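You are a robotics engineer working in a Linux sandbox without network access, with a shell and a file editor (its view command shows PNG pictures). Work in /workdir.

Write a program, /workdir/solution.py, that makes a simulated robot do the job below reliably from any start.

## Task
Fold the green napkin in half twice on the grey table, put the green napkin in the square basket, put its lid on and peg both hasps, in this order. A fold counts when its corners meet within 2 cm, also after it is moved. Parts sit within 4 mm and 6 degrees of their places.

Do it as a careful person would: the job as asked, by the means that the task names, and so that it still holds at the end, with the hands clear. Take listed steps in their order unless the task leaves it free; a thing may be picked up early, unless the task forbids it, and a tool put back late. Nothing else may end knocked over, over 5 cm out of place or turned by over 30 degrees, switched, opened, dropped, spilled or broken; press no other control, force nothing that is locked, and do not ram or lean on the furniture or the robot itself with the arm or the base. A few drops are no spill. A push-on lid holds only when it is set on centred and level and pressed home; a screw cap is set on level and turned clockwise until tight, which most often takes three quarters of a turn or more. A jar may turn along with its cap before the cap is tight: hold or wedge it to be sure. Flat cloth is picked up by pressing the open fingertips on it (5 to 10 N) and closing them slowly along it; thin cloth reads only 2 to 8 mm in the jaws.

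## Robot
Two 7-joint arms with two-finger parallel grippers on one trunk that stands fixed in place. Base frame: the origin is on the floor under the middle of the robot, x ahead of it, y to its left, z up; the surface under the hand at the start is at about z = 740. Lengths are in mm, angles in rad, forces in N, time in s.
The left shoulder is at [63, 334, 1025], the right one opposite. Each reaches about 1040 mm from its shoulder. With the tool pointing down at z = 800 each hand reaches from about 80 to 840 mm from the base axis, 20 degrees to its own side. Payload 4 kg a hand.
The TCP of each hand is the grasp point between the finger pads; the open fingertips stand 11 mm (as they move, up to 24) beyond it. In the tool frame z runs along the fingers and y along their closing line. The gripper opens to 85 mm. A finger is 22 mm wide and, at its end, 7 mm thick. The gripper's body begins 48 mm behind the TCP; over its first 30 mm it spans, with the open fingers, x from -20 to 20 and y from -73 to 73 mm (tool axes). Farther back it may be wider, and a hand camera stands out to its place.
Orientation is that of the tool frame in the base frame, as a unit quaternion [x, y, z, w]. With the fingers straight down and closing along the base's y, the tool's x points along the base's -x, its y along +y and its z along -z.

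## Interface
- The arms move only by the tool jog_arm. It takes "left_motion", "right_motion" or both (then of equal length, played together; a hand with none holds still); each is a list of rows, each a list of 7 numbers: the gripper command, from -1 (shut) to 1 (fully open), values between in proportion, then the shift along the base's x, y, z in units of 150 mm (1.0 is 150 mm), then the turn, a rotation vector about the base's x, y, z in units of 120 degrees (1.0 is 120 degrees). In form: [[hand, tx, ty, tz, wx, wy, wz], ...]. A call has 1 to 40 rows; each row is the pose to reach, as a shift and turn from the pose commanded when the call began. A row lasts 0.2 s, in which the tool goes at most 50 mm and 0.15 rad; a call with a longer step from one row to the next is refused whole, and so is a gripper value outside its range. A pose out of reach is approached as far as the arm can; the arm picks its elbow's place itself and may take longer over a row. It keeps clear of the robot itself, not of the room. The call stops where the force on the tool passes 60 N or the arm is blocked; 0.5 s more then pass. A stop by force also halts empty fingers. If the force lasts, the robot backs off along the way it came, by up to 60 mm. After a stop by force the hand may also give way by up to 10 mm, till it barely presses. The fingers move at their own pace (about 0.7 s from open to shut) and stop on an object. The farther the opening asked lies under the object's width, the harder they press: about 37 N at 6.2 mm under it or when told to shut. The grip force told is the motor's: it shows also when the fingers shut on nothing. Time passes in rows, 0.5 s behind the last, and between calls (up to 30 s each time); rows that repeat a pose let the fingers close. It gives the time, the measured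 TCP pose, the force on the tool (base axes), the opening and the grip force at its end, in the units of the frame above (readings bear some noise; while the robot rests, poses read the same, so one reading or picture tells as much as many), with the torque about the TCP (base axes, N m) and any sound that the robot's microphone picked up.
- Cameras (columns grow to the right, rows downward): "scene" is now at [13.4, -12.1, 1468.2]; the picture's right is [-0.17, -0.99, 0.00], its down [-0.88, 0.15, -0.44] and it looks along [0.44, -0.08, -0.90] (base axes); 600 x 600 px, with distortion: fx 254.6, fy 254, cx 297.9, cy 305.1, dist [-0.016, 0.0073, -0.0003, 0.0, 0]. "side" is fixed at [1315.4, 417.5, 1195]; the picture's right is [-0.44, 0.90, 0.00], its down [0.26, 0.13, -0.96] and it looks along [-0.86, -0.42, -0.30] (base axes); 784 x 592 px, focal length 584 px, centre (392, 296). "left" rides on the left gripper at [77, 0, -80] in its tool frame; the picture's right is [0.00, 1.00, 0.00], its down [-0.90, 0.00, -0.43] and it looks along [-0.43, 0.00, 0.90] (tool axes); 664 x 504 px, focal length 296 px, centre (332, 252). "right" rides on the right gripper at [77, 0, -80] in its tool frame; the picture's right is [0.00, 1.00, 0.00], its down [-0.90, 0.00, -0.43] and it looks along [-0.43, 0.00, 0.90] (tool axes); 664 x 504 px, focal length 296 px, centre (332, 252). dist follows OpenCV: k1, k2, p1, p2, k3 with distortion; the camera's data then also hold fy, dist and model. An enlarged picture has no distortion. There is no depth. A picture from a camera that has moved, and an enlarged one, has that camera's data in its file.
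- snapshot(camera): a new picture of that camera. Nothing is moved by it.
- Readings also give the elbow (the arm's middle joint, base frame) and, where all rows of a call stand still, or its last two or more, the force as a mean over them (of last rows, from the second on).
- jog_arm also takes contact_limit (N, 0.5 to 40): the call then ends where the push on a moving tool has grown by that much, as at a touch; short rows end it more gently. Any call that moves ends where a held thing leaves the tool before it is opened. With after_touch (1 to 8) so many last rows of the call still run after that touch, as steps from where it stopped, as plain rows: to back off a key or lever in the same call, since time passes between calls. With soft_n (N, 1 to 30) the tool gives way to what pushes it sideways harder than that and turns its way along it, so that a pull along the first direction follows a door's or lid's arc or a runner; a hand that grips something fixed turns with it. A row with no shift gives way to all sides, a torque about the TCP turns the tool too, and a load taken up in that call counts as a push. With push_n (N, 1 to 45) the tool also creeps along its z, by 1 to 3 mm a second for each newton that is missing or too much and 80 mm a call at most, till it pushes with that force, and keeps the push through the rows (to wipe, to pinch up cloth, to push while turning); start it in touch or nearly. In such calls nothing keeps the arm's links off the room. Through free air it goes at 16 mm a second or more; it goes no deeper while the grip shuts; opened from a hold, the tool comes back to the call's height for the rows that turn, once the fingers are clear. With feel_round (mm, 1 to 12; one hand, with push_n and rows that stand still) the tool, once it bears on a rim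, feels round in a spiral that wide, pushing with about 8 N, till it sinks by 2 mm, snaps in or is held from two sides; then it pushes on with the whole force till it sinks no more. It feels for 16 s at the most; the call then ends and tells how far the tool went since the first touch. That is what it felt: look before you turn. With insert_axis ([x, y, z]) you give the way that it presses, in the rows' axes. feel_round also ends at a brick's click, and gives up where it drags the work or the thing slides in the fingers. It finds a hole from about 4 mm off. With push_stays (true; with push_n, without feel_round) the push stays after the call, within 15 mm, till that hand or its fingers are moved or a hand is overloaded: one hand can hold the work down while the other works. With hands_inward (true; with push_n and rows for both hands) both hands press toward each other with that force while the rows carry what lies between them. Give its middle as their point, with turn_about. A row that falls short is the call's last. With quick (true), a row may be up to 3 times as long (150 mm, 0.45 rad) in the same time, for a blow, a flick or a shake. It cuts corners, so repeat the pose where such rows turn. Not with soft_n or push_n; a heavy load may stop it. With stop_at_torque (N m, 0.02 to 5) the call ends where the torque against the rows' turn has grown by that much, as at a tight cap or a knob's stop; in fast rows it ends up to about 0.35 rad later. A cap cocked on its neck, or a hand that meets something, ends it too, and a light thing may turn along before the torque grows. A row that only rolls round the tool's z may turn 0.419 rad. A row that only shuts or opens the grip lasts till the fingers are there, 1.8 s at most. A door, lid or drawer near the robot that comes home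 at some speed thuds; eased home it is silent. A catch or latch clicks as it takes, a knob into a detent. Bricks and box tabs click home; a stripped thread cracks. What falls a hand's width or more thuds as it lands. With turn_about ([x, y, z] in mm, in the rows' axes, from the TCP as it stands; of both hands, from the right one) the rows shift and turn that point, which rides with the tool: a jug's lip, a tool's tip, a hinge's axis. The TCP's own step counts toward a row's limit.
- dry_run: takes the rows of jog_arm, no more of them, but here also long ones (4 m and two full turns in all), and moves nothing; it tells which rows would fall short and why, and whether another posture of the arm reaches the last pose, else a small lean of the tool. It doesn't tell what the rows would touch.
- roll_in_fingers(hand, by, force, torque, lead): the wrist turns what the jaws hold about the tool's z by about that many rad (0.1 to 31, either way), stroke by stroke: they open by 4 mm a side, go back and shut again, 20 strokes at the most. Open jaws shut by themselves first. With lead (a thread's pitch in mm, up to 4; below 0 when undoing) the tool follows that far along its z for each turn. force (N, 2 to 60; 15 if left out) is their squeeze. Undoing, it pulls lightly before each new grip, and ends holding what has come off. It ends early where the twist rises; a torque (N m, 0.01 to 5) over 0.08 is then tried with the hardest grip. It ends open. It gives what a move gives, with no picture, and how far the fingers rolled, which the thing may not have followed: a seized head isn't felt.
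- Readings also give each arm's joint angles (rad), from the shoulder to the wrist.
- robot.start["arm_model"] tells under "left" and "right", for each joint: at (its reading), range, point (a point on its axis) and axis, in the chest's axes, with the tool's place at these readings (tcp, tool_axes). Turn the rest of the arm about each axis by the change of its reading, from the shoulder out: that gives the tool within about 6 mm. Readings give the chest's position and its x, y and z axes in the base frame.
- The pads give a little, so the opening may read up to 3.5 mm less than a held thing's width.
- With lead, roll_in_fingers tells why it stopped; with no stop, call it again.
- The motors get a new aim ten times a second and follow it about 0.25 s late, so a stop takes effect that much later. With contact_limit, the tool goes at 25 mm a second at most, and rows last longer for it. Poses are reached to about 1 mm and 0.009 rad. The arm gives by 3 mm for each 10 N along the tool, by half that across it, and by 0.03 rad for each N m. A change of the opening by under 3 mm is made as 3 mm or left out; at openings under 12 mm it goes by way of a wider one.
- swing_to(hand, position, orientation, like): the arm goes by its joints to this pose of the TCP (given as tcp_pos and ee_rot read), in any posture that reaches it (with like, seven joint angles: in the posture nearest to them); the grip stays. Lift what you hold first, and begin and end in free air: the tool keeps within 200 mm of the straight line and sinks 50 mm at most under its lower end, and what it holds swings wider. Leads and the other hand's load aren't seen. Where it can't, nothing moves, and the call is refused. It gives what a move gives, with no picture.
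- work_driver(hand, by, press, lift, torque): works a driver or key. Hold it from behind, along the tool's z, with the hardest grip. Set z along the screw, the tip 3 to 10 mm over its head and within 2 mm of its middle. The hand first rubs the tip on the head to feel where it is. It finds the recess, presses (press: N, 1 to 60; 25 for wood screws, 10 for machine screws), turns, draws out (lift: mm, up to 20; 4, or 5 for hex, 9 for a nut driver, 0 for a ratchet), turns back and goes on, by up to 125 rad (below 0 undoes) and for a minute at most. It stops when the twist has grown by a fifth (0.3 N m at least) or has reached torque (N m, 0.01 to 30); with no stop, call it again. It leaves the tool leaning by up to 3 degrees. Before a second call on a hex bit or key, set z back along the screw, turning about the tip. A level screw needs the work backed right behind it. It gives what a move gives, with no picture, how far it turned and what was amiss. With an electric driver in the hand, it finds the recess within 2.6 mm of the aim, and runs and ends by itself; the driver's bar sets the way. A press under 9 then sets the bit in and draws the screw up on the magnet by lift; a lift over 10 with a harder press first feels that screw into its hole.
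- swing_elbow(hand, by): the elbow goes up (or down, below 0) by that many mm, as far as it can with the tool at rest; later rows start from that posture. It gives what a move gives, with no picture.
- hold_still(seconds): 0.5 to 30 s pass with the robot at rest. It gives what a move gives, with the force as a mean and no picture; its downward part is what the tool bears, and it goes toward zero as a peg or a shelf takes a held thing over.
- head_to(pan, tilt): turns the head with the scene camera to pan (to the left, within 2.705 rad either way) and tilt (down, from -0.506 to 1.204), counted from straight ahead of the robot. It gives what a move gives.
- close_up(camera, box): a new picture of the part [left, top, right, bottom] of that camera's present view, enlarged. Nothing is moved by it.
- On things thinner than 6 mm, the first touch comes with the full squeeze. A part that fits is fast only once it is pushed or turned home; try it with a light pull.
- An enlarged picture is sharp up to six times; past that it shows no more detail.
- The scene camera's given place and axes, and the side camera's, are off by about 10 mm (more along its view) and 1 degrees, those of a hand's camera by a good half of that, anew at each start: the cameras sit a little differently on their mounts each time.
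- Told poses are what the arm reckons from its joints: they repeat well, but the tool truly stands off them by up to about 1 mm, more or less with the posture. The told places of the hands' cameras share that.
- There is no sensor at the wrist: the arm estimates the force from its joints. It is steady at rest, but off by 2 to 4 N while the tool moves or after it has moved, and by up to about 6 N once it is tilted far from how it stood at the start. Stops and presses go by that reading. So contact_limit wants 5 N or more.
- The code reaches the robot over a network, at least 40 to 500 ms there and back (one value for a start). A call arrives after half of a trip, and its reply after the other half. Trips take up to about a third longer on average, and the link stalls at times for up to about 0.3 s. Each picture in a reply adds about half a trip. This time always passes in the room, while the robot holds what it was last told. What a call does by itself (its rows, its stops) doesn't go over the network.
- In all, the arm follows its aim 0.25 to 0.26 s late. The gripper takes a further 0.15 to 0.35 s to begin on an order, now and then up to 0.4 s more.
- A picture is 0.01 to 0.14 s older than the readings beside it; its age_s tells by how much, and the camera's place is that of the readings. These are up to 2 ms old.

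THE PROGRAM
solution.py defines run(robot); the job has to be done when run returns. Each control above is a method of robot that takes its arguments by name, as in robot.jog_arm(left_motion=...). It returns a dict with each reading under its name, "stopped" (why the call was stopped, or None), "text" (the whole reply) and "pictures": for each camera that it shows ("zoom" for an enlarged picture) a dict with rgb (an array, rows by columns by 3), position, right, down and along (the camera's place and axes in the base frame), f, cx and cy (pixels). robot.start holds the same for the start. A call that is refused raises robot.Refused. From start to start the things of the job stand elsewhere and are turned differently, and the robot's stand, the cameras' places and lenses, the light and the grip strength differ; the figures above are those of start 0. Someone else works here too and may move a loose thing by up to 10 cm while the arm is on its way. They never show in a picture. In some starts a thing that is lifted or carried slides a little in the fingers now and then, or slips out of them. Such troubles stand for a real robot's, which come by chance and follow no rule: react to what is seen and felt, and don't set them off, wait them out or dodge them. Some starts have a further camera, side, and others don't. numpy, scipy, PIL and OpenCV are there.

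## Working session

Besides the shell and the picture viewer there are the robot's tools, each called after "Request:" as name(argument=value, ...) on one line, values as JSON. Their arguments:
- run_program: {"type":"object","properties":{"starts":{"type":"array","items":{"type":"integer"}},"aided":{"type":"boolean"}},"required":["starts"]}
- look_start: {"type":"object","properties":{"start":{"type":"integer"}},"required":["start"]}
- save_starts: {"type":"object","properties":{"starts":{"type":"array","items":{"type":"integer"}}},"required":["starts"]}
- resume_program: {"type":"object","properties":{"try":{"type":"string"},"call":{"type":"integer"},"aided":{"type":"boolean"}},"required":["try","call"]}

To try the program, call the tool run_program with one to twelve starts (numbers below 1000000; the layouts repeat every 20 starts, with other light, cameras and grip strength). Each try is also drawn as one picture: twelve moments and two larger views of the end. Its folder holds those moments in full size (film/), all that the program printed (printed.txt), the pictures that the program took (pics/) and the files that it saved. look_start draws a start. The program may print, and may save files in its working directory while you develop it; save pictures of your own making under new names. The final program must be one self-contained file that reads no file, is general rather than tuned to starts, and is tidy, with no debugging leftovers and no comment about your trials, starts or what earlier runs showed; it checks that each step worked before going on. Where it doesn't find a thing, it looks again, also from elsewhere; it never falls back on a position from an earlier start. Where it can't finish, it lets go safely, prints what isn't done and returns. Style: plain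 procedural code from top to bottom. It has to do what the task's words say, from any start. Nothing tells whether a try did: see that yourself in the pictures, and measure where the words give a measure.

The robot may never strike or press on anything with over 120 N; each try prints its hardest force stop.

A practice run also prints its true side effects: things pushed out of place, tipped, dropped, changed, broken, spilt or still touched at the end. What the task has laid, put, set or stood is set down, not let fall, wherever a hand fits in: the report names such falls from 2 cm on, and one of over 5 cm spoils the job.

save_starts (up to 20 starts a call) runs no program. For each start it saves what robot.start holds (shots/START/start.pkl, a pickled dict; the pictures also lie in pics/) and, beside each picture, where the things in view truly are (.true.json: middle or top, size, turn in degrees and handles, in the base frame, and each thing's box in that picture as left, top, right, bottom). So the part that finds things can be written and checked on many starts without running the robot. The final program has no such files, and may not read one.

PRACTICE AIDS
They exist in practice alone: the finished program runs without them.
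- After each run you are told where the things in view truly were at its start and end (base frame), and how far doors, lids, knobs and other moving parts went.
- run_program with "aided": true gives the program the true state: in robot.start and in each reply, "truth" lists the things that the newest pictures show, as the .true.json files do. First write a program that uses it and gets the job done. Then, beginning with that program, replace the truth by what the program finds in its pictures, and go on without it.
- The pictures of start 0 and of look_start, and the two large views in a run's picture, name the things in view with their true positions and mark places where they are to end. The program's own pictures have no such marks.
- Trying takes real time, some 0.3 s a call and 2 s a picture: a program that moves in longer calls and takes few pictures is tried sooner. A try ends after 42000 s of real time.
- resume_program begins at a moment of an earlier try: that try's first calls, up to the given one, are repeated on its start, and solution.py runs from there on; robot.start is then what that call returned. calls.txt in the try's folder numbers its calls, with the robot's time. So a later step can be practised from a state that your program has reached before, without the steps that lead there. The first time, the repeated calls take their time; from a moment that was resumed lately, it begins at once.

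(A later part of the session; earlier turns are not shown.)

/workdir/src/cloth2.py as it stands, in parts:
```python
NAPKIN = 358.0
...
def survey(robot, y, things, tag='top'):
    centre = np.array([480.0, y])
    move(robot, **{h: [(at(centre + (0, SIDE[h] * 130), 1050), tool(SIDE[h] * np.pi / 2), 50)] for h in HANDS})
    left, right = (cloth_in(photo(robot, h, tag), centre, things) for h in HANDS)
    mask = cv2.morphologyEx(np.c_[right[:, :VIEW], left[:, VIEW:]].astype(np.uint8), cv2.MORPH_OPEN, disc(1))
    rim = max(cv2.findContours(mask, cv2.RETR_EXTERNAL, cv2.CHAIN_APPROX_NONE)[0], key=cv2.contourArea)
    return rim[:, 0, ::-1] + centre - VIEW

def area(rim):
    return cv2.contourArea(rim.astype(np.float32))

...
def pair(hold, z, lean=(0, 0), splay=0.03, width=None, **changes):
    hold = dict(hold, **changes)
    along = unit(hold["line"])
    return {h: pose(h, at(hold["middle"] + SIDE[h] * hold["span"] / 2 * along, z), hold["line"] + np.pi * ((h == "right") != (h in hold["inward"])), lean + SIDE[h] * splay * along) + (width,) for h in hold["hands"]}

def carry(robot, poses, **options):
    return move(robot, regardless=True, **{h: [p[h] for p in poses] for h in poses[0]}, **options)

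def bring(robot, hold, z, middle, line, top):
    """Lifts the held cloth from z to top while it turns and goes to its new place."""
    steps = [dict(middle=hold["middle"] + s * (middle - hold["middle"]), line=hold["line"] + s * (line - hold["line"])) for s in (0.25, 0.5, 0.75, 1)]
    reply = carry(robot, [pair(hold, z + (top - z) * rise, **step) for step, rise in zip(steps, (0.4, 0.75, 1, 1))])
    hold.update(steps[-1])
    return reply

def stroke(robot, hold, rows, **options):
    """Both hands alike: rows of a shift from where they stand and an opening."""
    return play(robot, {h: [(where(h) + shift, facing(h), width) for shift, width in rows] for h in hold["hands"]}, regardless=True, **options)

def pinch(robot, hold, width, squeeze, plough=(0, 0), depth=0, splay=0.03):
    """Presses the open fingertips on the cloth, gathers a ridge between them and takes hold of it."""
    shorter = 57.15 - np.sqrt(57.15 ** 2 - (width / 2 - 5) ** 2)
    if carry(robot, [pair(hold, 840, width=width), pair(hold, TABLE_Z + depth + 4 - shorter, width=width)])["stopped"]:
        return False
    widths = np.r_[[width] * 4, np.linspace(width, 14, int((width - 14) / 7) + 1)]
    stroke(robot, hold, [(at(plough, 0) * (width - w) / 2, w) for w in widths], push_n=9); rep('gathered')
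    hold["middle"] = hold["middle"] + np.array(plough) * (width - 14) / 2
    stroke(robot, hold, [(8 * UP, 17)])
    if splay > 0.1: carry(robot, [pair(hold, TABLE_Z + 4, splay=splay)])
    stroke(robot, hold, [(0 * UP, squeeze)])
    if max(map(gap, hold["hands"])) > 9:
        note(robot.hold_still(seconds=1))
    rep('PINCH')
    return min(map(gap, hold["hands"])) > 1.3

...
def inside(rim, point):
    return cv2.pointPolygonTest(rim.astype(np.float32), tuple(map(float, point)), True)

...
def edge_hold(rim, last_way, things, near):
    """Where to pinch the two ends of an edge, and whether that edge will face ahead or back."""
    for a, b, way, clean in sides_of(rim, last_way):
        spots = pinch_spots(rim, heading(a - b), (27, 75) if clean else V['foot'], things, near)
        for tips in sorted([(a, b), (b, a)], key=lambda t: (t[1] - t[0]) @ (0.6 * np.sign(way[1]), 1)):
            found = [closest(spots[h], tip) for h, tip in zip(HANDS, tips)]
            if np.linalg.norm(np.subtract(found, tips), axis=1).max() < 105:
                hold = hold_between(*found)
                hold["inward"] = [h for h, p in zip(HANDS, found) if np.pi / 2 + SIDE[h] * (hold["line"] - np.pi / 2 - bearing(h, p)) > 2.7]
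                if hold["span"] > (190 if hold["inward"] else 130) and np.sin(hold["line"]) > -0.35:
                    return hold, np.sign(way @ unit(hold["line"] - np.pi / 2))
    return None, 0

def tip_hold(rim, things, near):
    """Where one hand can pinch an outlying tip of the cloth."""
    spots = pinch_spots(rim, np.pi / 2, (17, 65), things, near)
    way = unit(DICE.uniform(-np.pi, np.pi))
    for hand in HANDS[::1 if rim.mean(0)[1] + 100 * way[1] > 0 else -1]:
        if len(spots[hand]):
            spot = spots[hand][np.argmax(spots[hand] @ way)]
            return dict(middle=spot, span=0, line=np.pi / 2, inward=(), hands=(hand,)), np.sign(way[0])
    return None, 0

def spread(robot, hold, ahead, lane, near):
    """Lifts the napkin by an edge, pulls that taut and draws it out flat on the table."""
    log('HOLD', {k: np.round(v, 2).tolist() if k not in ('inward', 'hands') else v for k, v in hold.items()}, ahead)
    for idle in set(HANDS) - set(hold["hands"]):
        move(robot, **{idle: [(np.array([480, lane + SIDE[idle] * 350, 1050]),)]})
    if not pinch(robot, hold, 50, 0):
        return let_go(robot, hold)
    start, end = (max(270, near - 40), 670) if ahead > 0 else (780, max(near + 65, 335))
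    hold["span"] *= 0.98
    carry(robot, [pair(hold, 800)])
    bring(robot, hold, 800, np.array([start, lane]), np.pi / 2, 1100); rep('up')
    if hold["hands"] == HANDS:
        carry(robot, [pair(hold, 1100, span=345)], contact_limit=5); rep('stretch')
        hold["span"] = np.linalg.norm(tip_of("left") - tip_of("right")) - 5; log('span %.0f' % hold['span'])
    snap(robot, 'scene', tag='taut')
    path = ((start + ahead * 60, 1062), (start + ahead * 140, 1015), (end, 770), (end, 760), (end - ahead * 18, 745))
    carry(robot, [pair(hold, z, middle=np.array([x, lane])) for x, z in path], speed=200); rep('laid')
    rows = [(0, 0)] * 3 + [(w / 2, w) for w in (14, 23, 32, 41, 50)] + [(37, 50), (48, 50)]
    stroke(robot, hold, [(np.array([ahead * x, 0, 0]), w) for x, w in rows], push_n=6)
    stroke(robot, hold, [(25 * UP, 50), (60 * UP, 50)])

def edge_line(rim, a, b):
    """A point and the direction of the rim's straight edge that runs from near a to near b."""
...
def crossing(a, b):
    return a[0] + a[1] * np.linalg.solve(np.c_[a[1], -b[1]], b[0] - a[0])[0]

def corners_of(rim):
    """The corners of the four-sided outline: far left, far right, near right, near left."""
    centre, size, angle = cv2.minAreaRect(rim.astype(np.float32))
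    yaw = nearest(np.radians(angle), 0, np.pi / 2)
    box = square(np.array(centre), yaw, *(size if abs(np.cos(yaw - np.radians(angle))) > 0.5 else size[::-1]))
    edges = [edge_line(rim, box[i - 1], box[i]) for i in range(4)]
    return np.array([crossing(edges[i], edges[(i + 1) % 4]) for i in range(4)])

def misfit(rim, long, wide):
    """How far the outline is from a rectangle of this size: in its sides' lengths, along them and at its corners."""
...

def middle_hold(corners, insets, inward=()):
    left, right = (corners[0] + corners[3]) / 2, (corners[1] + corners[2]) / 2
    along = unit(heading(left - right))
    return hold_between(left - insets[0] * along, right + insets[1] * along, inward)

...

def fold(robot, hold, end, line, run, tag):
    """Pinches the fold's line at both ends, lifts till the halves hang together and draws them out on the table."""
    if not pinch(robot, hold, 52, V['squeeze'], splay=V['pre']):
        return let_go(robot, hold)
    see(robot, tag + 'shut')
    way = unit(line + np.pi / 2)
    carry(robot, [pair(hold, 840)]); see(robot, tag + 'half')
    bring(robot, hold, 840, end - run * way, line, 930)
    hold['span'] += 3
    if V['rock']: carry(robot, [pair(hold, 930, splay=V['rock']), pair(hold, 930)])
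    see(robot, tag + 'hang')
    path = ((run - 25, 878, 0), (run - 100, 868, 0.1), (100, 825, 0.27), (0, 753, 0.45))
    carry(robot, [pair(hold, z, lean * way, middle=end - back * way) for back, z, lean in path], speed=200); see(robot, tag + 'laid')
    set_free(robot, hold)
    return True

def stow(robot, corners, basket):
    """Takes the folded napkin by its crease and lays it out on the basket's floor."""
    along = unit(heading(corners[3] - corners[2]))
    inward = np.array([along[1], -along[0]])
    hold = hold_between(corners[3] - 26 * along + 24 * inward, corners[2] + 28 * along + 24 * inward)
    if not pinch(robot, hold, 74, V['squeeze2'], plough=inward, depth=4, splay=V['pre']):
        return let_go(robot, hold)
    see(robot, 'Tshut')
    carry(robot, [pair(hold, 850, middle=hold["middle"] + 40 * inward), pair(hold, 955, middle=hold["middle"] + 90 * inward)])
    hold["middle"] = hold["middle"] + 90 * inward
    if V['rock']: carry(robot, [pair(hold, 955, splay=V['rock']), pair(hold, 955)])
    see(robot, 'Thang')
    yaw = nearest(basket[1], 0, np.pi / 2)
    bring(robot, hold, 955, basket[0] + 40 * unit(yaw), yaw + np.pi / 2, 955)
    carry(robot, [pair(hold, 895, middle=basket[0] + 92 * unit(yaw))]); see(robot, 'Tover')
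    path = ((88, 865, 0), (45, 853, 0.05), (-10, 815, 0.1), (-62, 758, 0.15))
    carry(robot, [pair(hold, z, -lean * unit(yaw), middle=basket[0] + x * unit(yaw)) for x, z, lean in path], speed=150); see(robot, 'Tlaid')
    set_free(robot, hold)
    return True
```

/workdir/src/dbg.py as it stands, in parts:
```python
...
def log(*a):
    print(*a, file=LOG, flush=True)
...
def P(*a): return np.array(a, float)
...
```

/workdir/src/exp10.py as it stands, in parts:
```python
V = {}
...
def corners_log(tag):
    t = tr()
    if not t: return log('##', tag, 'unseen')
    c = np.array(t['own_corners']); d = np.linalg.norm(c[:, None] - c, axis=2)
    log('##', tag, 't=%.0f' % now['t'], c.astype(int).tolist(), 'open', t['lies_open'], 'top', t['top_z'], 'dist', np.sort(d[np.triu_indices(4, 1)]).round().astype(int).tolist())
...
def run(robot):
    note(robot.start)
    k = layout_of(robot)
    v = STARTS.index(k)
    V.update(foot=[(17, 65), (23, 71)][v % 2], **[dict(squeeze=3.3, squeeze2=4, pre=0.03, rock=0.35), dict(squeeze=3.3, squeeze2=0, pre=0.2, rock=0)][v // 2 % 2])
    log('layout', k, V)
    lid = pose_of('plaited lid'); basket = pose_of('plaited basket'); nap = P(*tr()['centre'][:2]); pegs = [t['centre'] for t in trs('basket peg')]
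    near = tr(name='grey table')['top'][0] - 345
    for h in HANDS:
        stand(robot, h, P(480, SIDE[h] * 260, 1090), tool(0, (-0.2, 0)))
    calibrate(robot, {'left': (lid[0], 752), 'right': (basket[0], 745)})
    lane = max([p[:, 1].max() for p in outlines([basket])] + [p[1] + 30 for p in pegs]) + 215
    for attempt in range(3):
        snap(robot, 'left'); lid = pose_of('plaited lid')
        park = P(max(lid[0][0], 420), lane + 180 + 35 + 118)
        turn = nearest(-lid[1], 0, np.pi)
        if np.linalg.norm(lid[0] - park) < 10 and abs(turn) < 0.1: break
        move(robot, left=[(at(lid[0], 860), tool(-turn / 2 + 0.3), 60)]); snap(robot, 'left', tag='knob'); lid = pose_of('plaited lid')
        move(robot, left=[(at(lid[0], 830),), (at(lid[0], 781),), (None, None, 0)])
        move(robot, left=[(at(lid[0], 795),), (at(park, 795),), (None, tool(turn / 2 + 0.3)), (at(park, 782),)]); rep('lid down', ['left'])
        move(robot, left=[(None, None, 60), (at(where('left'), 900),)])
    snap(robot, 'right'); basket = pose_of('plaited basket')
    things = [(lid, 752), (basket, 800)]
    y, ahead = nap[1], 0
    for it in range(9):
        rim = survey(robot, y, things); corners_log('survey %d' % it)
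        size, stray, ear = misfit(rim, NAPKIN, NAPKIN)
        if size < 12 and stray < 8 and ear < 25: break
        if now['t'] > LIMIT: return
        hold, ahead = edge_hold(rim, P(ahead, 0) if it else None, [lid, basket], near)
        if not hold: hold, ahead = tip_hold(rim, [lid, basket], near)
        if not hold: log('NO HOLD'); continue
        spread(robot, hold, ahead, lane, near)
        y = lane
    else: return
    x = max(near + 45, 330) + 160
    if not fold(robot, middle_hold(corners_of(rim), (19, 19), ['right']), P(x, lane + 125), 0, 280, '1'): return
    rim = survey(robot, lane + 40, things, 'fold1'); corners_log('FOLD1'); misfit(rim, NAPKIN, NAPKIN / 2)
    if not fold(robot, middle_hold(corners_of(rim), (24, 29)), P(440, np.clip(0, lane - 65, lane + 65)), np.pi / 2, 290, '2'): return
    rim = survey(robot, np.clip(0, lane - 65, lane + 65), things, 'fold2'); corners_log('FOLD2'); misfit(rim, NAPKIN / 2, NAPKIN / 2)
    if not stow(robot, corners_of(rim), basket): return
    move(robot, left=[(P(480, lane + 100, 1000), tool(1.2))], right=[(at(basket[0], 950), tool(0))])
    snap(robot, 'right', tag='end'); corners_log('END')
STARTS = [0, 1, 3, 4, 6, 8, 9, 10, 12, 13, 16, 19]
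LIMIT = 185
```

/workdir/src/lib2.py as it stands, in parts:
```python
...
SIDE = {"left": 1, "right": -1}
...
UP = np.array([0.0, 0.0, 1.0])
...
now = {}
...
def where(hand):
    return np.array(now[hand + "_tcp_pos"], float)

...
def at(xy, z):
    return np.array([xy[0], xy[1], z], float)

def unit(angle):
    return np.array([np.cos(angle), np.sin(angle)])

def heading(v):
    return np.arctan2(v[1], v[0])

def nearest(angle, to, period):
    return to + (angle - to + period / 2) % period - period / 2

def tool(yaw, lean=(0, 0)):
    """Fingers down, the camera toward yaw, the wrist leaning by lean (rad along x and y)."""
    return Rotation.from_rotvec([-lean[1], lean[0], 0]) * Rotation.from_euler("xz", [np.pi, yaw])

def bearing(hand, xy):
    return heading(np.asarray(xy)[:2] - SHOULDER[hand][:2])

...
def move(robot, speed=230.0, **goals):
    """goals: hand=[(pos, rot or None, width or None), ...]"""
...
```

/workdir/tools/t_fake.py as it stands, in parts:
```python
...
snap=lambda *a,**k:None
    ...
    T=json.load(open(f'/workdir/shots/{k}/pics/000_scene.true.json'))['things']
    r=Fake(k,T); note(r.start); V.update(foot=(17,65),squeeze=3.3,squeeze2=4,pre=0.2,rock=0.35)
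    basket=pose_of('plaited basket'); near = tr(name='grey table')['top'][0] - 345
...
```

```bash
cd /workdir && python3 - <<'E'
s=open('src/cloth2.py').read()
s=s.replace("def pinch(robot, hold, width, squeeze, plough=(0, 0), depth=0, splay=0.03):","def pinch(robot, hold, width, slow=False, plough=(0, 0), depth=0, splay=0.03):")
s=s.replace("    stroke(robot, hold, [(0 * UP, squeeze)])\n","    stroke(robot, hold, [(0.3 * i * UP, w) for i, w in enumerate((13, 9, 5, 0, 0))] if slow else [(0 * UP, 0)])\n")
s=s.replace("pinch(robot, hold, 50, 0):","pinch(robot, hold, 50):")
s=s.replace("(max(270, near - 40), 670) if ahead > 0 else (780, max(near + 65, 335))","(235, 635) if ahead > 0 else (max(near + 495, 780), max(near + 95, 355))")
s=s.replace("bring(robot, hold, 800, np.array([start, lane]), np.pi / 2, 1100)","bring(robot, hold, 800, np.array([start, lane]), np.pi / 2, 1090)").replace("pair(hold, 1100, span=345)","pair(hold, 1090, span=345)")
s=s.replace("    snap(robot, 'scene', tag='taut')\n","")
s=s.replace("((start + ahead * 60, 1062), (start + ahead * 140, 1015),","((start + ahead * 45, 1055), (start + ahead * 125, 1010),")
s=s.replace("[(37, 50), (48, 50)]","[(40, 50), (55, 50), (70, 50)]")
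s=s.replace('''def middle_hold(''','''def ears_of(rim):
    """For each corner how much of it is turned under, its tip as it would lie and the way in from there."""
    c = corners_of(rim)
    ears = []
    for i in range(4):
        ways = [unit(heading(c[j] - c[i])) for j in (i - 1, (i + 1) % 4)]
        tip = crossing(*(edge_line(rim, c[i], c[i] + 115 * way) for way in ways))
        ears.append((-inside(rim, tip), tip, heading(ways[0] + ways[1])))
    log('EARS', [round(e[0]) for e in ears])
    return ears

def turn_out(robot, size, tip, way, lane):
    """Creases a curled corner along its diagonal, which springs it open, and smooths it again."""
    hand = "left" if tip[1] > lane else "right"
    hold = dict(middle=tip + (size + 8) * unit(way), span=0, line=nearest(way, bearing(hand, tip), np.pi), inward=("right",), hands=(hand,))
    pinch(robot, hold, 50, splay=0)
    carry(robot, [pair(hold, 766, splay=0), pair(hold, 745, splay=0)])
    stroke(robot, hold, [(0 * UP, w) for w in (0, 0, 0, 14, 23, 32, 41, 50, 50)], push_n=6)
    move(robot, **{hand: [(where(hand) + 60 * UP,), (at((480, lane + SIDE[hand] * 130), 950),)]})

def middle_hold(''')
s=s.replace("def fold(robot, hold, end, line, run, tag):","def fold(robot, hold, end, line, run, tag, W, slow, pre):")
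s=s.replace("pinch(robot, hold, 52, V['squeeze'], splay=V['pre'])","pinch(robot, hold, W, slow, splay=pre)")
s=s.replace("    if V['rock']: carry(robot, [pair(hold, 930, splay=V['rock']), pair(hold, 930)])\n","")
s=s.replace("    if V['rock']: carry(robot, [pair(hold, 955, splay=V['rock']), pair(hold, 955)])\n","")
s=s.replace("pinch(robot, hold, 74, V['squeeze2'], plough=inward, depth=4, splay=V['pre'])","pinch(robot, hold, 74, V['slow'], plough=inward, depth=4, splay=0.2)")
s=s.replace("V['foot']","(17, 65)")
open('src/cloth2.py','w').write(s)
s=open('src/exp10.py').read()
a=s.index("    V.update(foot"); b=s.index("    log('layout'")
s=s[:a]+"    V.update(pre1=[0.03, 0.2][v // 4 % 2], **[dict(W=52, slow=False), dict(W=85, slow=False), dict(W=52, slow=True), dict(W=68, slow=True)][v % 4])\n"+s[b:]
s=s.replace("(None, tool(turn / 2 + 0.3)), (at(park, 782),)]); rep","(None, tool(turn / 2 + 0.3))]); move(robot, left=[(at(park, 778),)], contact_limit=6); rep")
a=s.index("    y, ahead = nap[1], 0"); b=s.index("    rim = survey(robot, lane + 40")
s=s[:a]+'''    y, ahead, fixes = nap[1], 0, 0
    for it in range(12):
        rim = survey(robot, y, things); corners_log('survey %d' % it)
        misfit(rim, NAPKIN, NAPKIN)
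        c = corners_of(rim)
        sizes = np.linalg.norm(c - np.roll(c, 1, 0), axis=1) - NAPKIN
        stray = max(abs(inside(rim, p)) for i in range(4) for p in np.linspace(c[i - 1], c[i], 21)[3:-3])
        if ahead and np.abs(sizes[1::2]).max() < 20 and np.abs(sizes[::2]).max() < 29 and stray < 9:
            ears = [e for e in ears_of(rim) if e[0] > 8.5]
            if not ears or fixes >= 3: break
            fixes += 1
            for ear in ears: turn_out(robot, *ear, lane)
            continue
        if now['t'] > LIMIT: return
        hold, ahead = edge_hold(rim, P(ahead, 0) if it else None, [lid, basket], near)
        if not hold: hold, ahead = tip_hold(rim, [lid, basket], near)
        if not hold: log('NO HOLD'); continue
        spread(robot, hold, ahead, lane, near)
        y, fixes = lane, 0
    else: return
    for held, free in ((0, 3), (1, 2)) if ahead > 0 else ((3, 0), (2, 1)):
        c[held] = c[free] + NAPKIN * unit(heading(c[held] - c[free]))
    x = max(near + 60, 340) + 160
    if not fold(robot, middle_hold(c, (19, 19), ['right']), P(x, lane + 125), 0, 280, '1', 52, False, V['pre1']): return
'''+s[b:]
s=s.replace("np.pi / 2, 290, '2'): return","np.pi / 2, 290, '2', V['W'], V['slow'], 0.2): return")
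s=s.replace("    if not stow(","    if area(rim) > 1.35 * 179 ** 2: return\n    if not stow(")
s=s.replace("LIMIT = 185","LIMIT = 200")
open('src/exp12.py','w').write(s)
s=open('tools/t_fake.py').read()
s=s.replace("V.update(foot=(17,65),squeeze=3.3,squeeze2=4,pre=0.2,rock=0.35)","V.update(slow=True)").replace("280, '1')","280, '1',52,False,.2)").replace("290, '2')","290, '2',85,True,.2)").replace("x = max(near + 45, 330) + 160","x = max(near + 60, 340) + 160\n    for e in ears_of(rim): turn_out(r,*e,lane)")
open('tools/t_fake.py','w').write(s)
E
cat src/lib2.py src/dbg.py src/cloth2.py src/exp12.py > solution.py; python3 tools/t_fake.py; sed -n '/^def run/,$p' src/exp12.py | tail -22
```

```text
0 129 205 225 245 0 []
1 140 217 237 257 1 [('right', 211.3, [345.0, 226.0, 817.0], 735, np.float64(-1.09))]
3 135 211 232 251 1 [('right', 206.0, [336.0, 222.0, 816.0], 736, np.float64(-1.1))]
4 134 210 231 251 1 [('right', 205.0, [343.0, 243.0, 818.0], 733, np.float64(-1.1))]
6 135 211 231 251 0 []
8 129 205 225 245 0 []
9 135 211 231 251 1 [('right', 205.8, [346.0, 207.0, 815.0], 735, np.float64(-1.08))]
10 129 205 226 245 0 []
12 135 212 232 252 0 []
13 135 211 231 251 0 []
16 135 211 232 251 2 [('left', 27.3, [303.0, 306.0, 769.0], 250, np.float64(1.69)), ('left', 78.2, [303.0, 306.0, 769.0], 250, np.float64(1.69))]
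19 129 206 226 247 0 []
5 135 212 232 253 0 []
            for ear in ears: turn_out(robot, *ear, lane)
            continue
        if now['t'] > LIMIT: return
        hold, ahead = edge_hold(rim, P(ahead, 0) if it else None, [lid, basket], near)
        if not hold: hold, ahead = tip_hold(rim, [lid, basket], near)
        if not hold: log('NO HOLD'); continue
        spread(robot, hold, ahead, lane, near)
        y, fixes = lane, 0
    else: return
    for held, free in ((0, 3), (1, 2)) if ahead > 0 else ((3, 0), (2, 1)):
        c[held] = c[free] + NAPKIN * unit(heading(c[held] - c[free]))
    x = max(near + 60, 340) + 160
    if not fold(robot, middle_hold(c, (19, 19), ['right']), P(x, lane + 125), 0, 280, '1', 52, False, V['pre1']): return
    rim = survey(robot, lane + 40, things, 'fold1'); corners_log('FOLD1'); misfit(rim, NAPKIN, NAPKIN / 2)
    if not fold(robot, middle_hold(corners_of(rim), (24, 29)), P(440, np.clip(0, lane - 65, lane + 65)), np.pi / 2, 290, '2', V['W'], V['slow'], 0.2): return
    rim = survey(robot, np.clip(0, lane - 65, lane + 65), things, 'fold2'); corners_log('FOLD2'); misfit(rim, NAPKIN / 2, NAPKIN / 2)
    if area(rim) > 1.35 * 179 ** 2: return
    if not stow(robot, corners_of(rim), basket): return
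    move(robot, left=[(P(480, lane + 100, 1000), tool(1.2))], right=[(at(basket[0], 950), tool(0))])
    snap(robot, 'right', tag='end'); corners_log('END')
STARTS = [0, 1, 3, 4, 6, 8, 9, 10, 12, 13, 16, 19]
LIMIT = 200
```

Request:
run_program(starts=[0,1,3,4,6,8,9,10,12,13,16,19], aided=true)

```text
start 0: the program ran to its end; ended at 215 s after 111 calls; force stops 0; side effects: none; picture: runs/025_start0/film.png
truly, at the start (base frame, mm): green napkin middle [549.0, -29.0, 759.0], its own corners [[519.0, -17.0, 741.0], [460.0, -105.0, 741.0], [591.0, -159.0, 741.0], [664.0, 84.0, 741.0]], 33% lying open; grey table top [635.0, -140.0, 740.0], turned -90.0 degrees; square basket top [550.0, -334.0, 745.0], turned -77.0 degrees; plaited basket middle [550.0, -334.0, 770.0], turned -77.0 degrees; plaited lid middle [472.0, 316.0, 759.0], turned -21.0 degrees; basket peg middle [317.0, -258.0, 760.0], turned -106.0 degrees; basket peg middle [328.0, -425.0, 760.0], turned -88.0 degrees; folded blue t-shirt middle [481.0, -605.0, 771.0], turned -89.0 degrees; folded blue t-shirt middle [480.0, -613.0, 750.0], turned -91.0 degrees
truly, at the end (base frame, mm): green napkin middle [536.0, -315.0, 755.0], its own corners [[628.0, -357.0, 746.0], [628.0, -396.0, 746.0], [591.0, -439.0, 746.0], [618.0, -214.0, 759.0]], 29% lying open; grey table top [635.0, -140.0, 740.0], turned -90.0 degrees; square basket top [550.0, -334.0, 745.0], turned -77.0 degrees; plaited basket middle [550.0, -334.0, 770.0], turned -77.0 degrees; plaited lid middle [472.0, 356.0, 759.0], turned -90.0 degrees; basket peg middle [317.0, -258.0, 760.0], turned -106.0 degrees; basket peg middle [328.0, -425.0, 760.0], turned -88.0 degrees; folded blue t-shirt middle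 [481.0, -605.0, 771.0], turned -89.0 degrees; folded blue t-shirt middle [480.0, -613.0, 750.0], turned -91.0 degrees

start 1: the program ran to its end; ended at 232 s after 101 calls; force stops 0; side effects: none; picture: runs/025_start1/film.png
truly, at the start (base frame, mm): green napkin middle [577.0, 64.0, 759.0], its own corners [[541.0, 78.0, 741.0], [473.0, -6.0, 773.0], [640.0, -43.0, 741.0], [623.0, 178.0, 741.0]], 30% lying open; grey table top [635.0, -90.0, 740.0], turned -90.0 degrees; square basket top [571.0, -274.0, 745.0], turned -82.0 degrees; plaited basket middle [571.0, -274.0, 770.0], turned -82.0 degrees; plaited lid middle [495.0, 358.0, 759.0], turned 107.0 degrees; basket peg middle [336.0, -244.0, 760.0], turned -100.0 degrees; basket peg middle [335.0, -392.0, 760.0], turned -70.0 degrees; folded blue t-shirt middle [481.0, -555.0, 771.0], turned -89.0 degrees; folded blue t-shirt middle [480.0, -563.0, 750.0], turned -91.0 degrees
truly, at the end (base frame, mm): green napkin middle [517.0, 79.0, 741.0], its own corners [[347.0, 254.0, 746.0], [340.0, -98.0, 742.0], [691.0, -92.0, 750.0], [671.0, 234.0, 741.0]], 97% lying open; grey table top [635.0, -90.0, 740.0], turned -90.0 degrees; square basket top [571.0, -274.0, 745.0], turned -82.0 degrees; plaited basket middle [571.0, -274.0, 770.0], turned -82.0 degrees; plaited lid middle [495.0, 407.0, 759.0], turned 89.0 degrees; basket peg middle [336.0, -244.0, 760.0], turned -100.0 degrees; basket peg middle [335.0, -392.0, 760.0], turned -70.0 degrees

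start 3: the program ran to its end; ended at 202 s after 102 calls; force stops 0; side effects: none; picture: runs/025_start3/film.png
truly, at the start (base frame, mm): green napkin middle [521.0, 63.0, 760.0], its own corners [[479.0, 77.0, 741.0], [425.0, 8.0, 741.0], [584.0, -25.0, 741.0], [581.0, 173.0, 741.0]], 32% lying open; grey table top [585.0, -90.0, 740.0], turned -90.0 degrees; square basket top [500.0, -276.0, 745.0], turned -84.0 degrees; plaited basket middle [500.0, -276.0, 770.0], turned -84.0 degrees; plaited lid middle [429.0, 355.0, 759.0], turned -77.0 degrees; basket peg middle [278.0, -239.0, 760.0], turned -99.0 degrees; basket peg middle [301.0, -356.0, 760.0], turned -96.0 degrees; folded blue t-shirt middle [431.0, -555.0, 771.0], turned -89.0 degrees; folded blue t-shirt middle [430.0, -563.0, 750.0], turned -91.0 degrees; small yellow t-shirt middle [793.0, -581.0, 772.0], its own corners (two of the hem, then the upper outer ends) [[714.0, -585.0, 741.0], [786.0, -577.0, 741.0], [842.0, -679.0, 741.0], [738.0, -504.0, 741.0]], the middle of its top edge [877.0, -603.0, 745.0], 20% lying open
truly, at the end (base frame, mm): green napkin middle [490.0, -268.0, 751.0], its own corners [[578.0, -357.0, 747.0], [572.0, -350.0, 746.0], [571.0, -354.0, 748.0], [592.0, -287.0, 757.0]], 26% lying open; grey table top [585.0, -90.0, 740.0], turned -90.0 degrees; square basket top [500.0, -276.0, 745.0], turned -84.0 degrees; plaited basket middle [500.0, -276.0, 770.0], turned -84.0 degrees; plaited lid middle [429.0, 402.0, 759.0], turned -91.0 degrees; basket peg middle [278.0, -239.0, 760.0], turned -99.0 degrees; basket peg middle [301.0, -356.0, 760.0], turned -96.0 degrees; folded blue t-shirt middle [431.0, -555.0, 771.0], turned -89.0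 degrees; folded blue t-shirt middle [430.0, -563.0, 750.0], turned -91.0 degrees

start 4: the program ran to its end; ended at 215 s after 112 calls; force stops 0; side effects: none; picture: runs/025_start4/film.png
truly, at the start (base frame, mm): green napkin middle [530.0, -9.0, 758.0], its own corners [[501.0, 0.0, 741.0], [434.0, -81.0, 741.0], [612.0, -126.0, 741.0], [640.0, 124.0, 741.0]], 37% lying open; grey table top [635.0, -90.0, 740.0], turned -90.0 degrees; square basket top [572.0, -274.0, 745.0], turned -7.0 degrees; plaited basket middle [572.0, -274.0, 770.0], turned -7.0 degrees; plaited lid middle [464.0, 422.0, 759.0], turned -149.0 degrees; basket peg middle [333.0, -222.0, 760.0], turned -105.0 degrees; basket peg middle [326.0, -348.0, 760.0], turned -72.0 degrees; folded blue t-shirt middle [481.0, -555.0, 771.0], turned -89.0 degrees; folded blue t-shirt middle [480.0, -563.0, 750.0], turned -91.0 degrees
truly, at the end (base frame, mm): green napkin middle [549.0, -269.0, 749.0], its own corners [[622.0, -367.0, 748.0], [620.0, -363.0, 746.0], [620.0, -355.0, 748.0], [637.0, -338.0, 756.0]], 26% lying open; grey table top [635.0, -90.0, 740.0], turned -90.0 degrees; square basket top [572.0, -274.0, 745.0], turned -7.0 degrees; plaited basket middle [572.0, -274.0, 770.0], turned -7.0 degrees; plaited lid middle [464.0, 426.0, 759.0], turned -90.0 degrees; basket peg middle [333.0, -222.0, 760.0], turned -105.0 degrees; basket peg middle [326.0, -348.0, 760.0], turned -72.0 degrees; folded blue t-shirt middle [481.0, -555.0, 771.0], turned -89.0 degrees; folded blue t-shirt middle [480.0, -563.0, 750.0], turned -91.0 degrees; small yellow t-shirt middle [843.0, -581.0, 772.0], its own corners (two of the hem, then the upper outer ends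) [[764.0, -586.0, 741.0], [836.0, -577.0, 741.0], [892.0, -679.0, 741.0], [788.0, -504.0, 741.0]], the middle of its top edge [927.0, -603.0, 745.0], 20% lying open

start 6: the program ran to its end; ended at 272 s after 139 calls; force stops 0; side effects: none; picture: runs/025_start6/film.png
truly, at the start (base frame, mm): green napkin middle [450.0, -59.0, 759.0], its own corners [[432.0, -29.0, 741.0], [350.0, -119.0, 741.0], [485.0, -195.0, 741.0], [565.0, 42.0, 741.0]], 35% lying open; grey table top [585.0, -140.0, 740.0], turned -90.0 degrees; square basket top [506.0, -314.0, 745.0], turned -84.0 degrees; plaited basket middle [506.0, -314.0, 770.0], turned -84.0 degrees; plaited lid middle [436.0, 302.0, 759.0], turned 58.0 degrees; basket peg middle [306.0, -303.0, 760.0], turned -115.0 degrees; basket peg middle [287.0, -444.0, 760.0], turned -89.0 degrees; folded blue t-shirt middle [431.0, -605.0, 771.0], turned -89.0 degrees; folded blue t-shirt middle [430.0, -613.0, 750.0], turned -91.0 degrees
truly, at the end (base frame, mm): green napkin middle [487.0, -276.0, 761.0], its own corners [[498.0, -190.0, 741.0], [499.0, -216.0, 746.0], [572.0, -420.0, 746.0], [574.0, -398.0, 746.0]], 33% lying open; grey table top [585.0, -140.0, 740.0], turned -90.0 degrees; square basket top [506.0, -314.0, 745.0], turned -84.0 degrees; plaited basket middle [506.0, -314.0, 770.0], turned -84.0 degrees; plaited lid middle [437.0, 364.0, 759.0], turned 90.0 degrees; basket peg middle [306.0, -303.0, 760.0], turned -115.0 degrees; basket peg middle [287.0, -444.0, 760.0], turned -89.0 degrees; folded blue t-shirt middle [431.0, -605.0, 771.0], turned -89.0 degrees; folded blue t-shirt middle [430.0, -613.0, 750.0], turned -91.0 degrees

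start 8: the program ran to its end; ended at 213 s after 102 calls; force stops 0; side effects: none; picture: runs/025_start8/film.png
truly, at the start (base frame, mm): green napkin middle [423.0, 21.0, 760.0], its own corners [[402.0, 35.0, 741.0], [327.0, -40.0, 741.0], [480.0, -101.0, 741.0], [542.0, 140.0, 741.0]], 34% lying open; grey table top [585.0, -140.0, 740.0], turned -90.0 degrees; square basket top [498.0, -323.0, 745.0], turned -98.0 degrees; plaited basket middle [498.0, -323.0, 770.0], turned -98.0 degrees; plaited lid middle [414.0, 309.0, 759.0], turned 168.0 degrees; basket peg middle [292.0, -280.0, 760.0], turned -106.0 degrees; basket peg middle [281.0, -406.0, 760.0], turned -83.0 degrees; folded blue t-shirt middle [431.0, -605.0, 771.0], turned -89.0 degrees; folded blue t-shirt middle [430.0, -613.0, 750.0], turned -91.0 degrees
truly, at the end (base frame, mm): green napkin middle [466.0, -295.0, 750.0], its own corners [[536.0, -384.0, 750.0], [554.0, -371.0, 746.0], [527.0, -399.0, 746.0], [517.0, -398.0, 746.0]], 25% lying open; grey table top [585.0, -140.0, 740.0], turned -90.0 degrees; square basket top [498.0, -323.0, 745.0], turned -98.0 degrees; plaited basket middle [498.0, -323.0, 770.0], turned -98.0 degrees; plaited lid middle [420.0, 358.0, 759.0], turned 90.0 degrees; basket peg middle [292.0, -280.0, 760.0], turned -106.0 degrees; basket peg middle [281.0, -406.0, 760.0], turned -83.0 degrees; folded blue t-shirt middle [431.0, -605.0, 771.0], turned -89.0 degrees; folded blue t-shirt middle [430.0, -613.0, 750.0], turned -91.0 degrees

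start 9: the program ran to its end; ended at 331 s after 146 calls; force stops 0; side effects: none; picture: runs/025_start9/film.png
truly, at the start (base frame, mm): green napkin middle [568.0, 9.0, 759.0], its own corners [[525.0, 31.0, 741.0], [459.0, -59.0, 749.0], [600.0, -146.0, 741.0], [663.0, 107.0, 741.0]], 34% lying open; grey table top [635.0, -90.0, 740.0], turned -90.0 degrees; square basket top [577.0, -287.0, 745.0], turned -87.0 degrees; plaited basket middle [577.0, -287.0, 770.0], turned -87.0 degrees; plaited lid middle [487.0, 410.0, 759.0], turned -106.0 degrees; basket peg middle [343.0, -225.0, 760.0], turned -59.0 degrees; basket peg middle [358.0, -392.0, 760.0], turned -69.0 degrees; folded blue t-shirt middle [481.0, -555.0, 771.0], turned -89.0 degrees; folded blue t-shirt middle [480.0, -563.0, 750.0], turned -91.0 degrees
truly, at the end (base frame, mm): green napkin middle [567.0, -274.0, 760.0], its own corners [[647.0, -175.0, 746.0], [585.0, -269.0, 745.0], [591.0, -384.0, 746.0], [624.0, -384.0, 748.0]], 28% lying open; grey table top [635.0, -90.0, 740.0], turned -90.0 degrees; square basket top [577.0, -287.0, 745.0], turned -87.0 degrees; plaited basket middle [577.0, -287.0, 770.0], turned -87.0 degrees; plaited lid middle [488.0, 385.0, 759.0], turned -91.0 degrees; basket peg middle [343.0, -225.0, 760.0], turned -59.0 degrees; basket peg middle [358.0, -392.0, 760.0], turned -69.0 degrees; folded blue t-shirt middle [481.0, -555.0, 771.0], turned -89.0 degrees; folded blue t-shirt middle [480.0, -563.0, 750.0], turned -91.0 degrees; small yellow t-shirt middle [843.0, -581.0, 772.0], its own corners (two of the hem, then the upper outer ends) [[764.0, -586.0, 741.0], [836.0, -577.0, 741.0], [892.0, -679.0, 741.0], [788.0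, -504.0, 741.0]], the middle of its top edge [927.0, -603.0, 745.0], 20% lying open

start 10: the program ran to its end; ended at 232 s after 104 calls; force stops 0; side effects: none; picture: runs/025_start10/film.png
truly, at the start (base frame, mm): green napkin middle [570.0, 10.0, 757.0], its own corners [[535.0, 23.0, 741.0], [485.0, -81.0, 741.0], [668.0, -80.0, 741.0], [624.0, 110.0, 741.0]], 32% lying open; grey table top [635.0, -140.0, 740.0], turned -90.0 degrees; square basket top [564.0, -326.0, 745.0], turned -78.0 degrees; plaited basket middle [564.0, -326.0, 770.0], turned -78.0 degrees; plaited lid middle [449.0, 349.0, 759.0], turned 176.0 degrees; basket peg middle [340.0, -286.0, 760.0], turned -101.0 degrees; basket peg middle [325.0, -434.0, 760.0], turned -101.0 degrees; folded blue t-shirt middle [481.0, -605.0, 771.0], turned -89.0 degrees; folded blue t-shirt middle [480.0, -613.0, 750.0], turned -91.0 degrees
truly, at the end (base frame, mm): green napkin middle [506.0, 39.0, 742.0], its own corners [[677.0, 219.0, 741.0], [354.0, 180.0, 741.0], [331.0, -117.0, 741.0], [659.0, -117.0, 741.0]], 89% lying open; grey table top [635.0, -140.0, 740.0], turned -90.0 degrees; square basket top [564.0, -326.0, 745.0], turned -78.0 degrees; plaited basket middle [564.0, -326.0, 770.0], turned -78.0 degrees; plaited lid middle [448.0, 362.0, 759.0], turned 90.0 degrees; basket peg middle [340.0, -286.0, 760.0], turned -101.0 degrees; basket peg middle [325.0, -434.0, 760.0], turned -101.0 degrees

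start 12: the program ran to its end; ended at 314 s after 145 calls; force stops 0; side effects: none; picture: runs/025_start12/film.png
truly, at the start (base frame, mm): green napkin middle [551.0, 123.0, 760.0], its own corners [[523.0, 160.0, 741.0], [444.0, 95.0, 741.0], [570.0, -26.0, 741.0], [627.0, 196.0, 741.0]], 31% lying open; grey table top [685.0, -40.0, 740.0], turned -90.0 degrees; square basket top [615.0, -208.0, 745.0], turned -103.0 degrees; plaited basket middle [615.0, -208.0, 770.0], turned -103.0 degrees; plaited lid middle [530.0, 414.0, 759.0], turned 172.0 degrees; basket peg middle [407.0, -184.0, 760.0], turned -91.0 degrees; basket peg middle [406.0, -340.0, 760.0], turned -95.0 degrees; folded blue t-shirt middle [531.0, -505.0, 771.0], turned -89.0 degrees; folded blue t-shirt middle [530.0, -513.0, 750.0], turned -91.0 degrees
truly, at the end (base frame, mm): green napkin middle [595.0, -206.0, 748.0], its own corners [[634.0, -317.0, 749.0], [663.0, -303.0, 746.0], [661.0, -307.0, 746.0], [649.0, -280.0, 747.0]], 26% lying open; grey table top [685.0, -40.0, 740.0], turned -90.0 degrees; square basket top [615.0, -208.0, 745.0], turned -103.0 degrees; plaited basket middle [615.0, -208.0, 770.0], turned -103.0 degrees; plaited lid middle [604.0, 487.0, 759.0], turned 90.0 degrees; basket peg middle [407.0, -184.0, 760.0], turned -91.0 degrees; basket peg middle [406.0, -340.0, 760.0], turned -95.0 degrees; folded blue t-shirt middle [531.0, -505.0, 771.0], turned -89.0 degrees; folded blue t-shirt middle [530.0, -513.0, 750.0], turned -91.0 degrees

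start 13: the program ran to its end; ended at 269 s after 125 calls; force stops 0; side effects: none; picture: runs/025_start13/film.png
truly, at the start (base frame, mm): green napkin middle [541.0, 16.0, 758.0], its own corners [[506.0, 38.0, 741.0], [433.0, -15.0, 741.0], [618.0, -83.0, 741.0], [617.0, 119.0, 741.0]], 34% lying open; grey table top [635.0, -90.0, 740.0], turned -90.0 degrees; square basket top [584.0, -287.0, 745.0], turned -97.0 degrees; plaited basket middle [584.0, -287.0, 770.0], turned -97.0 degrees; plaited lid middle [496.0, 360.0, 759.0], turned -18.0 degrees; basket peg middle [350.0, -252.0, 760.0], turned -83.0 degrees; basket peg middle [339.0, -385.0, 760.0], turned -94.0 degrees; folded blue t-shirt middle [481.0, -555.0, 771.0], turned -89.0 degrees; folded blue t-shirt middle [480.0, -563.0, 750.0], turned -91.0 degrees
truly, at the end (base frame, mm): green napkin middle [557.0, -266.0, 751.0], its own corners [[653.0, -306.0, 746.0], [640.0, -363.0, 747.0], [637.0, -369.0, 746.0], [617.0, -306.0, 748.0]], 26% lying open; grey table top [635.0, -90.0, 740.0], turned -90.0 degrees; square basket top [584.0, -287.0, 745.0], turned -97.0 degrees; plaited basket middle [584.0, -287.0, 770.0], turned -97.0 degrees; plaited lid middle [495.0, 393.0, 759.0], turned -90.0 degrees; basket peg middle [350.0, -252.0, 760.0], turned -83.0 degrees; basket peg middle [339.0, -385.0, 760.0], turned -94.0 degrees; folded blue t-shirt middle [481.0, -555.0, 771.0], turned -89.0 degrees; folded blue t-shirt middle [480.0, -563.0, 750.0], turned -91.0 degrees; small yellow t-shirt middle [843.0, -581.0, 772.0], its own corners (two of the hem, then the upper outer ends) [[764.0, -585.0, 741.0], [836.0, -577.0, 741.0], [892.0, -679.0, 741.0], [788.0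, -504.0, 741.0]], the middle of its top edge [927.0, -603.0, 745.0], 20% lying open

start 16: the program ran to its end; ended at 284 s after 142 calls; force stops 1, the hardest at 60 N; side effects: none; picture: runs/025_start16/film.png
truly, at the start (base frame, mm): green napkin middle [529.0, 102.0, 762.0], its own corners [[494.0, 115.0, 741.0], [430.0, 27.0, 762.0], [590.0, -33.0, 741.0], [565.0, 187.0, 741.0]], 31% lying open; grey table top [585.0, 10.0, 740.0], turned -90.0 degrees; square basket top [528.0, -202.0, 745.0], turned -92.0 degrees; plaited basket middle [528.0, -202.0, 770.0], turned -92.0 degrees; plaited lid middle [434.0, 456.0, 759.0], turned 57.0 degrees; basket peg middle [319.0, -142.0, 760.0], turned -115.0 degrees; basket peg middle [279.0, -260.0, 760.0], turned -89.0 degrees; folded blue t-shirt middle [431.0, -455.0, 771.0], turned -89.0 degrees; folded blue t-shirt middle [430.0, -463.0, 750.0], turned -91.0 degrees; small yellow t-shirt middle [793.0, -481.0, 772.0], its own corners (two of the hem, then the upper outer ends) [[714.0, -486.0, 741.0], [786.0, -477.0, 741.0], [842.0, -579.0, 741.0], [738.0, -404.0, 741.0]], the middle of its top edge [877.0, -503.0, 745.0], 20% lying open
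truly, at the end (base frame, mm): green napkin middle [499.0, -189.0, 751.0], its own corners [[575.0, -289.0, 747.0], [596.0, -247.0, 748.0], [588.0, -254.0, 749.0], [557.0, -286.0, 746.0]], 26% lying open; grey table top [585.0, 10.0, 740.0], turned -90.0 degrees; square basket top [527.0, -214.0, 745.0], turned -90.0 degrees; plaited basket middle [527.0, -214.0, 770.0], turned -90.0 degrees; plaited lid middle [434.0, 468.0, 759.0], turned 90.0 degrees; basket peg middle [319.0, -142.0, 760.0], turned -115.0 degrees; basket peg middle [279.0, -260.0, 760.0], turned -89.0 degrees; folded blue t-shirt middle [431.0, -455.0, 771.0], turned -89.0 degrees; folded blue t-shirt middle [430.0, -463.0, 750.0], turned -91.0 degrees; small yellow t-shirt middle [793.0, -481.0, 772.0], its own corners (two of the hem, then the upper outer ends) [[714.0, -486.0, 741.0], [786.0, -477.0, 741.0], [842.0, -579.0, 741.0], [738.0, -404.0, 741.0]], the middle of its top edge [877.0, -503.0, 745.0], 20% lying open

start 19: the program ran to its end; ended at 247 s after 116 calls; force stops 0; side effects: none; picture: runs/025_start19/film.png
truly, at the start (base frame, mm): green napkin middle [567.0, -49.0, 757.0], its own corners [[529.0, -41.0, 741.0], [466.0, -95.0, 741.0], [631.0, -156.0, 741.0], [656.0, 64.0, 741.0]], 35% lying open; grey table top [635.0, -240.0, 740.0], turned -90.0 degrees; square basket top [564.0, -446.0, 745.0], turned -98.0 degrees; plaited basket middle [564.0, -446.0, 770.0], turned -98.0 degrees; plaited lid middle [487.0, 236.0, 759.0], turned -71.0 degrees; basket peg middle [319.0, -372.0, 760.0], turned -88.0 degrees; basket peg middle [364.0, -504.0, 760.0], turned -86.0 degrees; folded blue t-shirt middle [481.0, -705.0, 771.0], turned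 -89.0 degrees; folded blue t-shirt middle [480.0, -713.0, 750.0], turned -91.0 degrees
truly, at the end (base frame, mm): green napkin middle [547.0, -412.0, 754.0], its own corners [[600.0, -453.0, 746.0], [583.0, -537.0, 746.0], [607.0, -511.0, 746.0], [661.0, -426.0, 754.0]], 28% lying open; grey table top [635.0, -240.0, 740.0], turned -90.0 degrees; square basket top [557.0, -440.0, 745.0], turned -96.0 degrees; plaited basket middle [557.0, -440.0, 770.0], turned -96.0 degrees; plaited lid middle [486.0, 235.0, 759.0], turned -90.0 degrees; basket peg middle [319.0, -372.0, 760.0], turned -88.0 degrees; basket peg middle [364.0, -504.0, 760.0], turned -86.0 degrees; folded blue t-shirt middle [481.0, -705.0, 771.0], turned -89.0 degrees; folded blue t-shirt middle [480.0, -713.0, 750.0], turned -91.0 degrees; small yellow t-shirt middle [843.0, -731.0, 772.0], its own corners (two of the hem, then the upper outer ends) [[764.0, -736.0, 741.0], [836.0, -727.0, 741.0], [892.0, -829.0, 741.0], [788.0, -654.0, 741.0]], the middle of its top edge [927.0, -753.0, 745.0], 20% lying open
```

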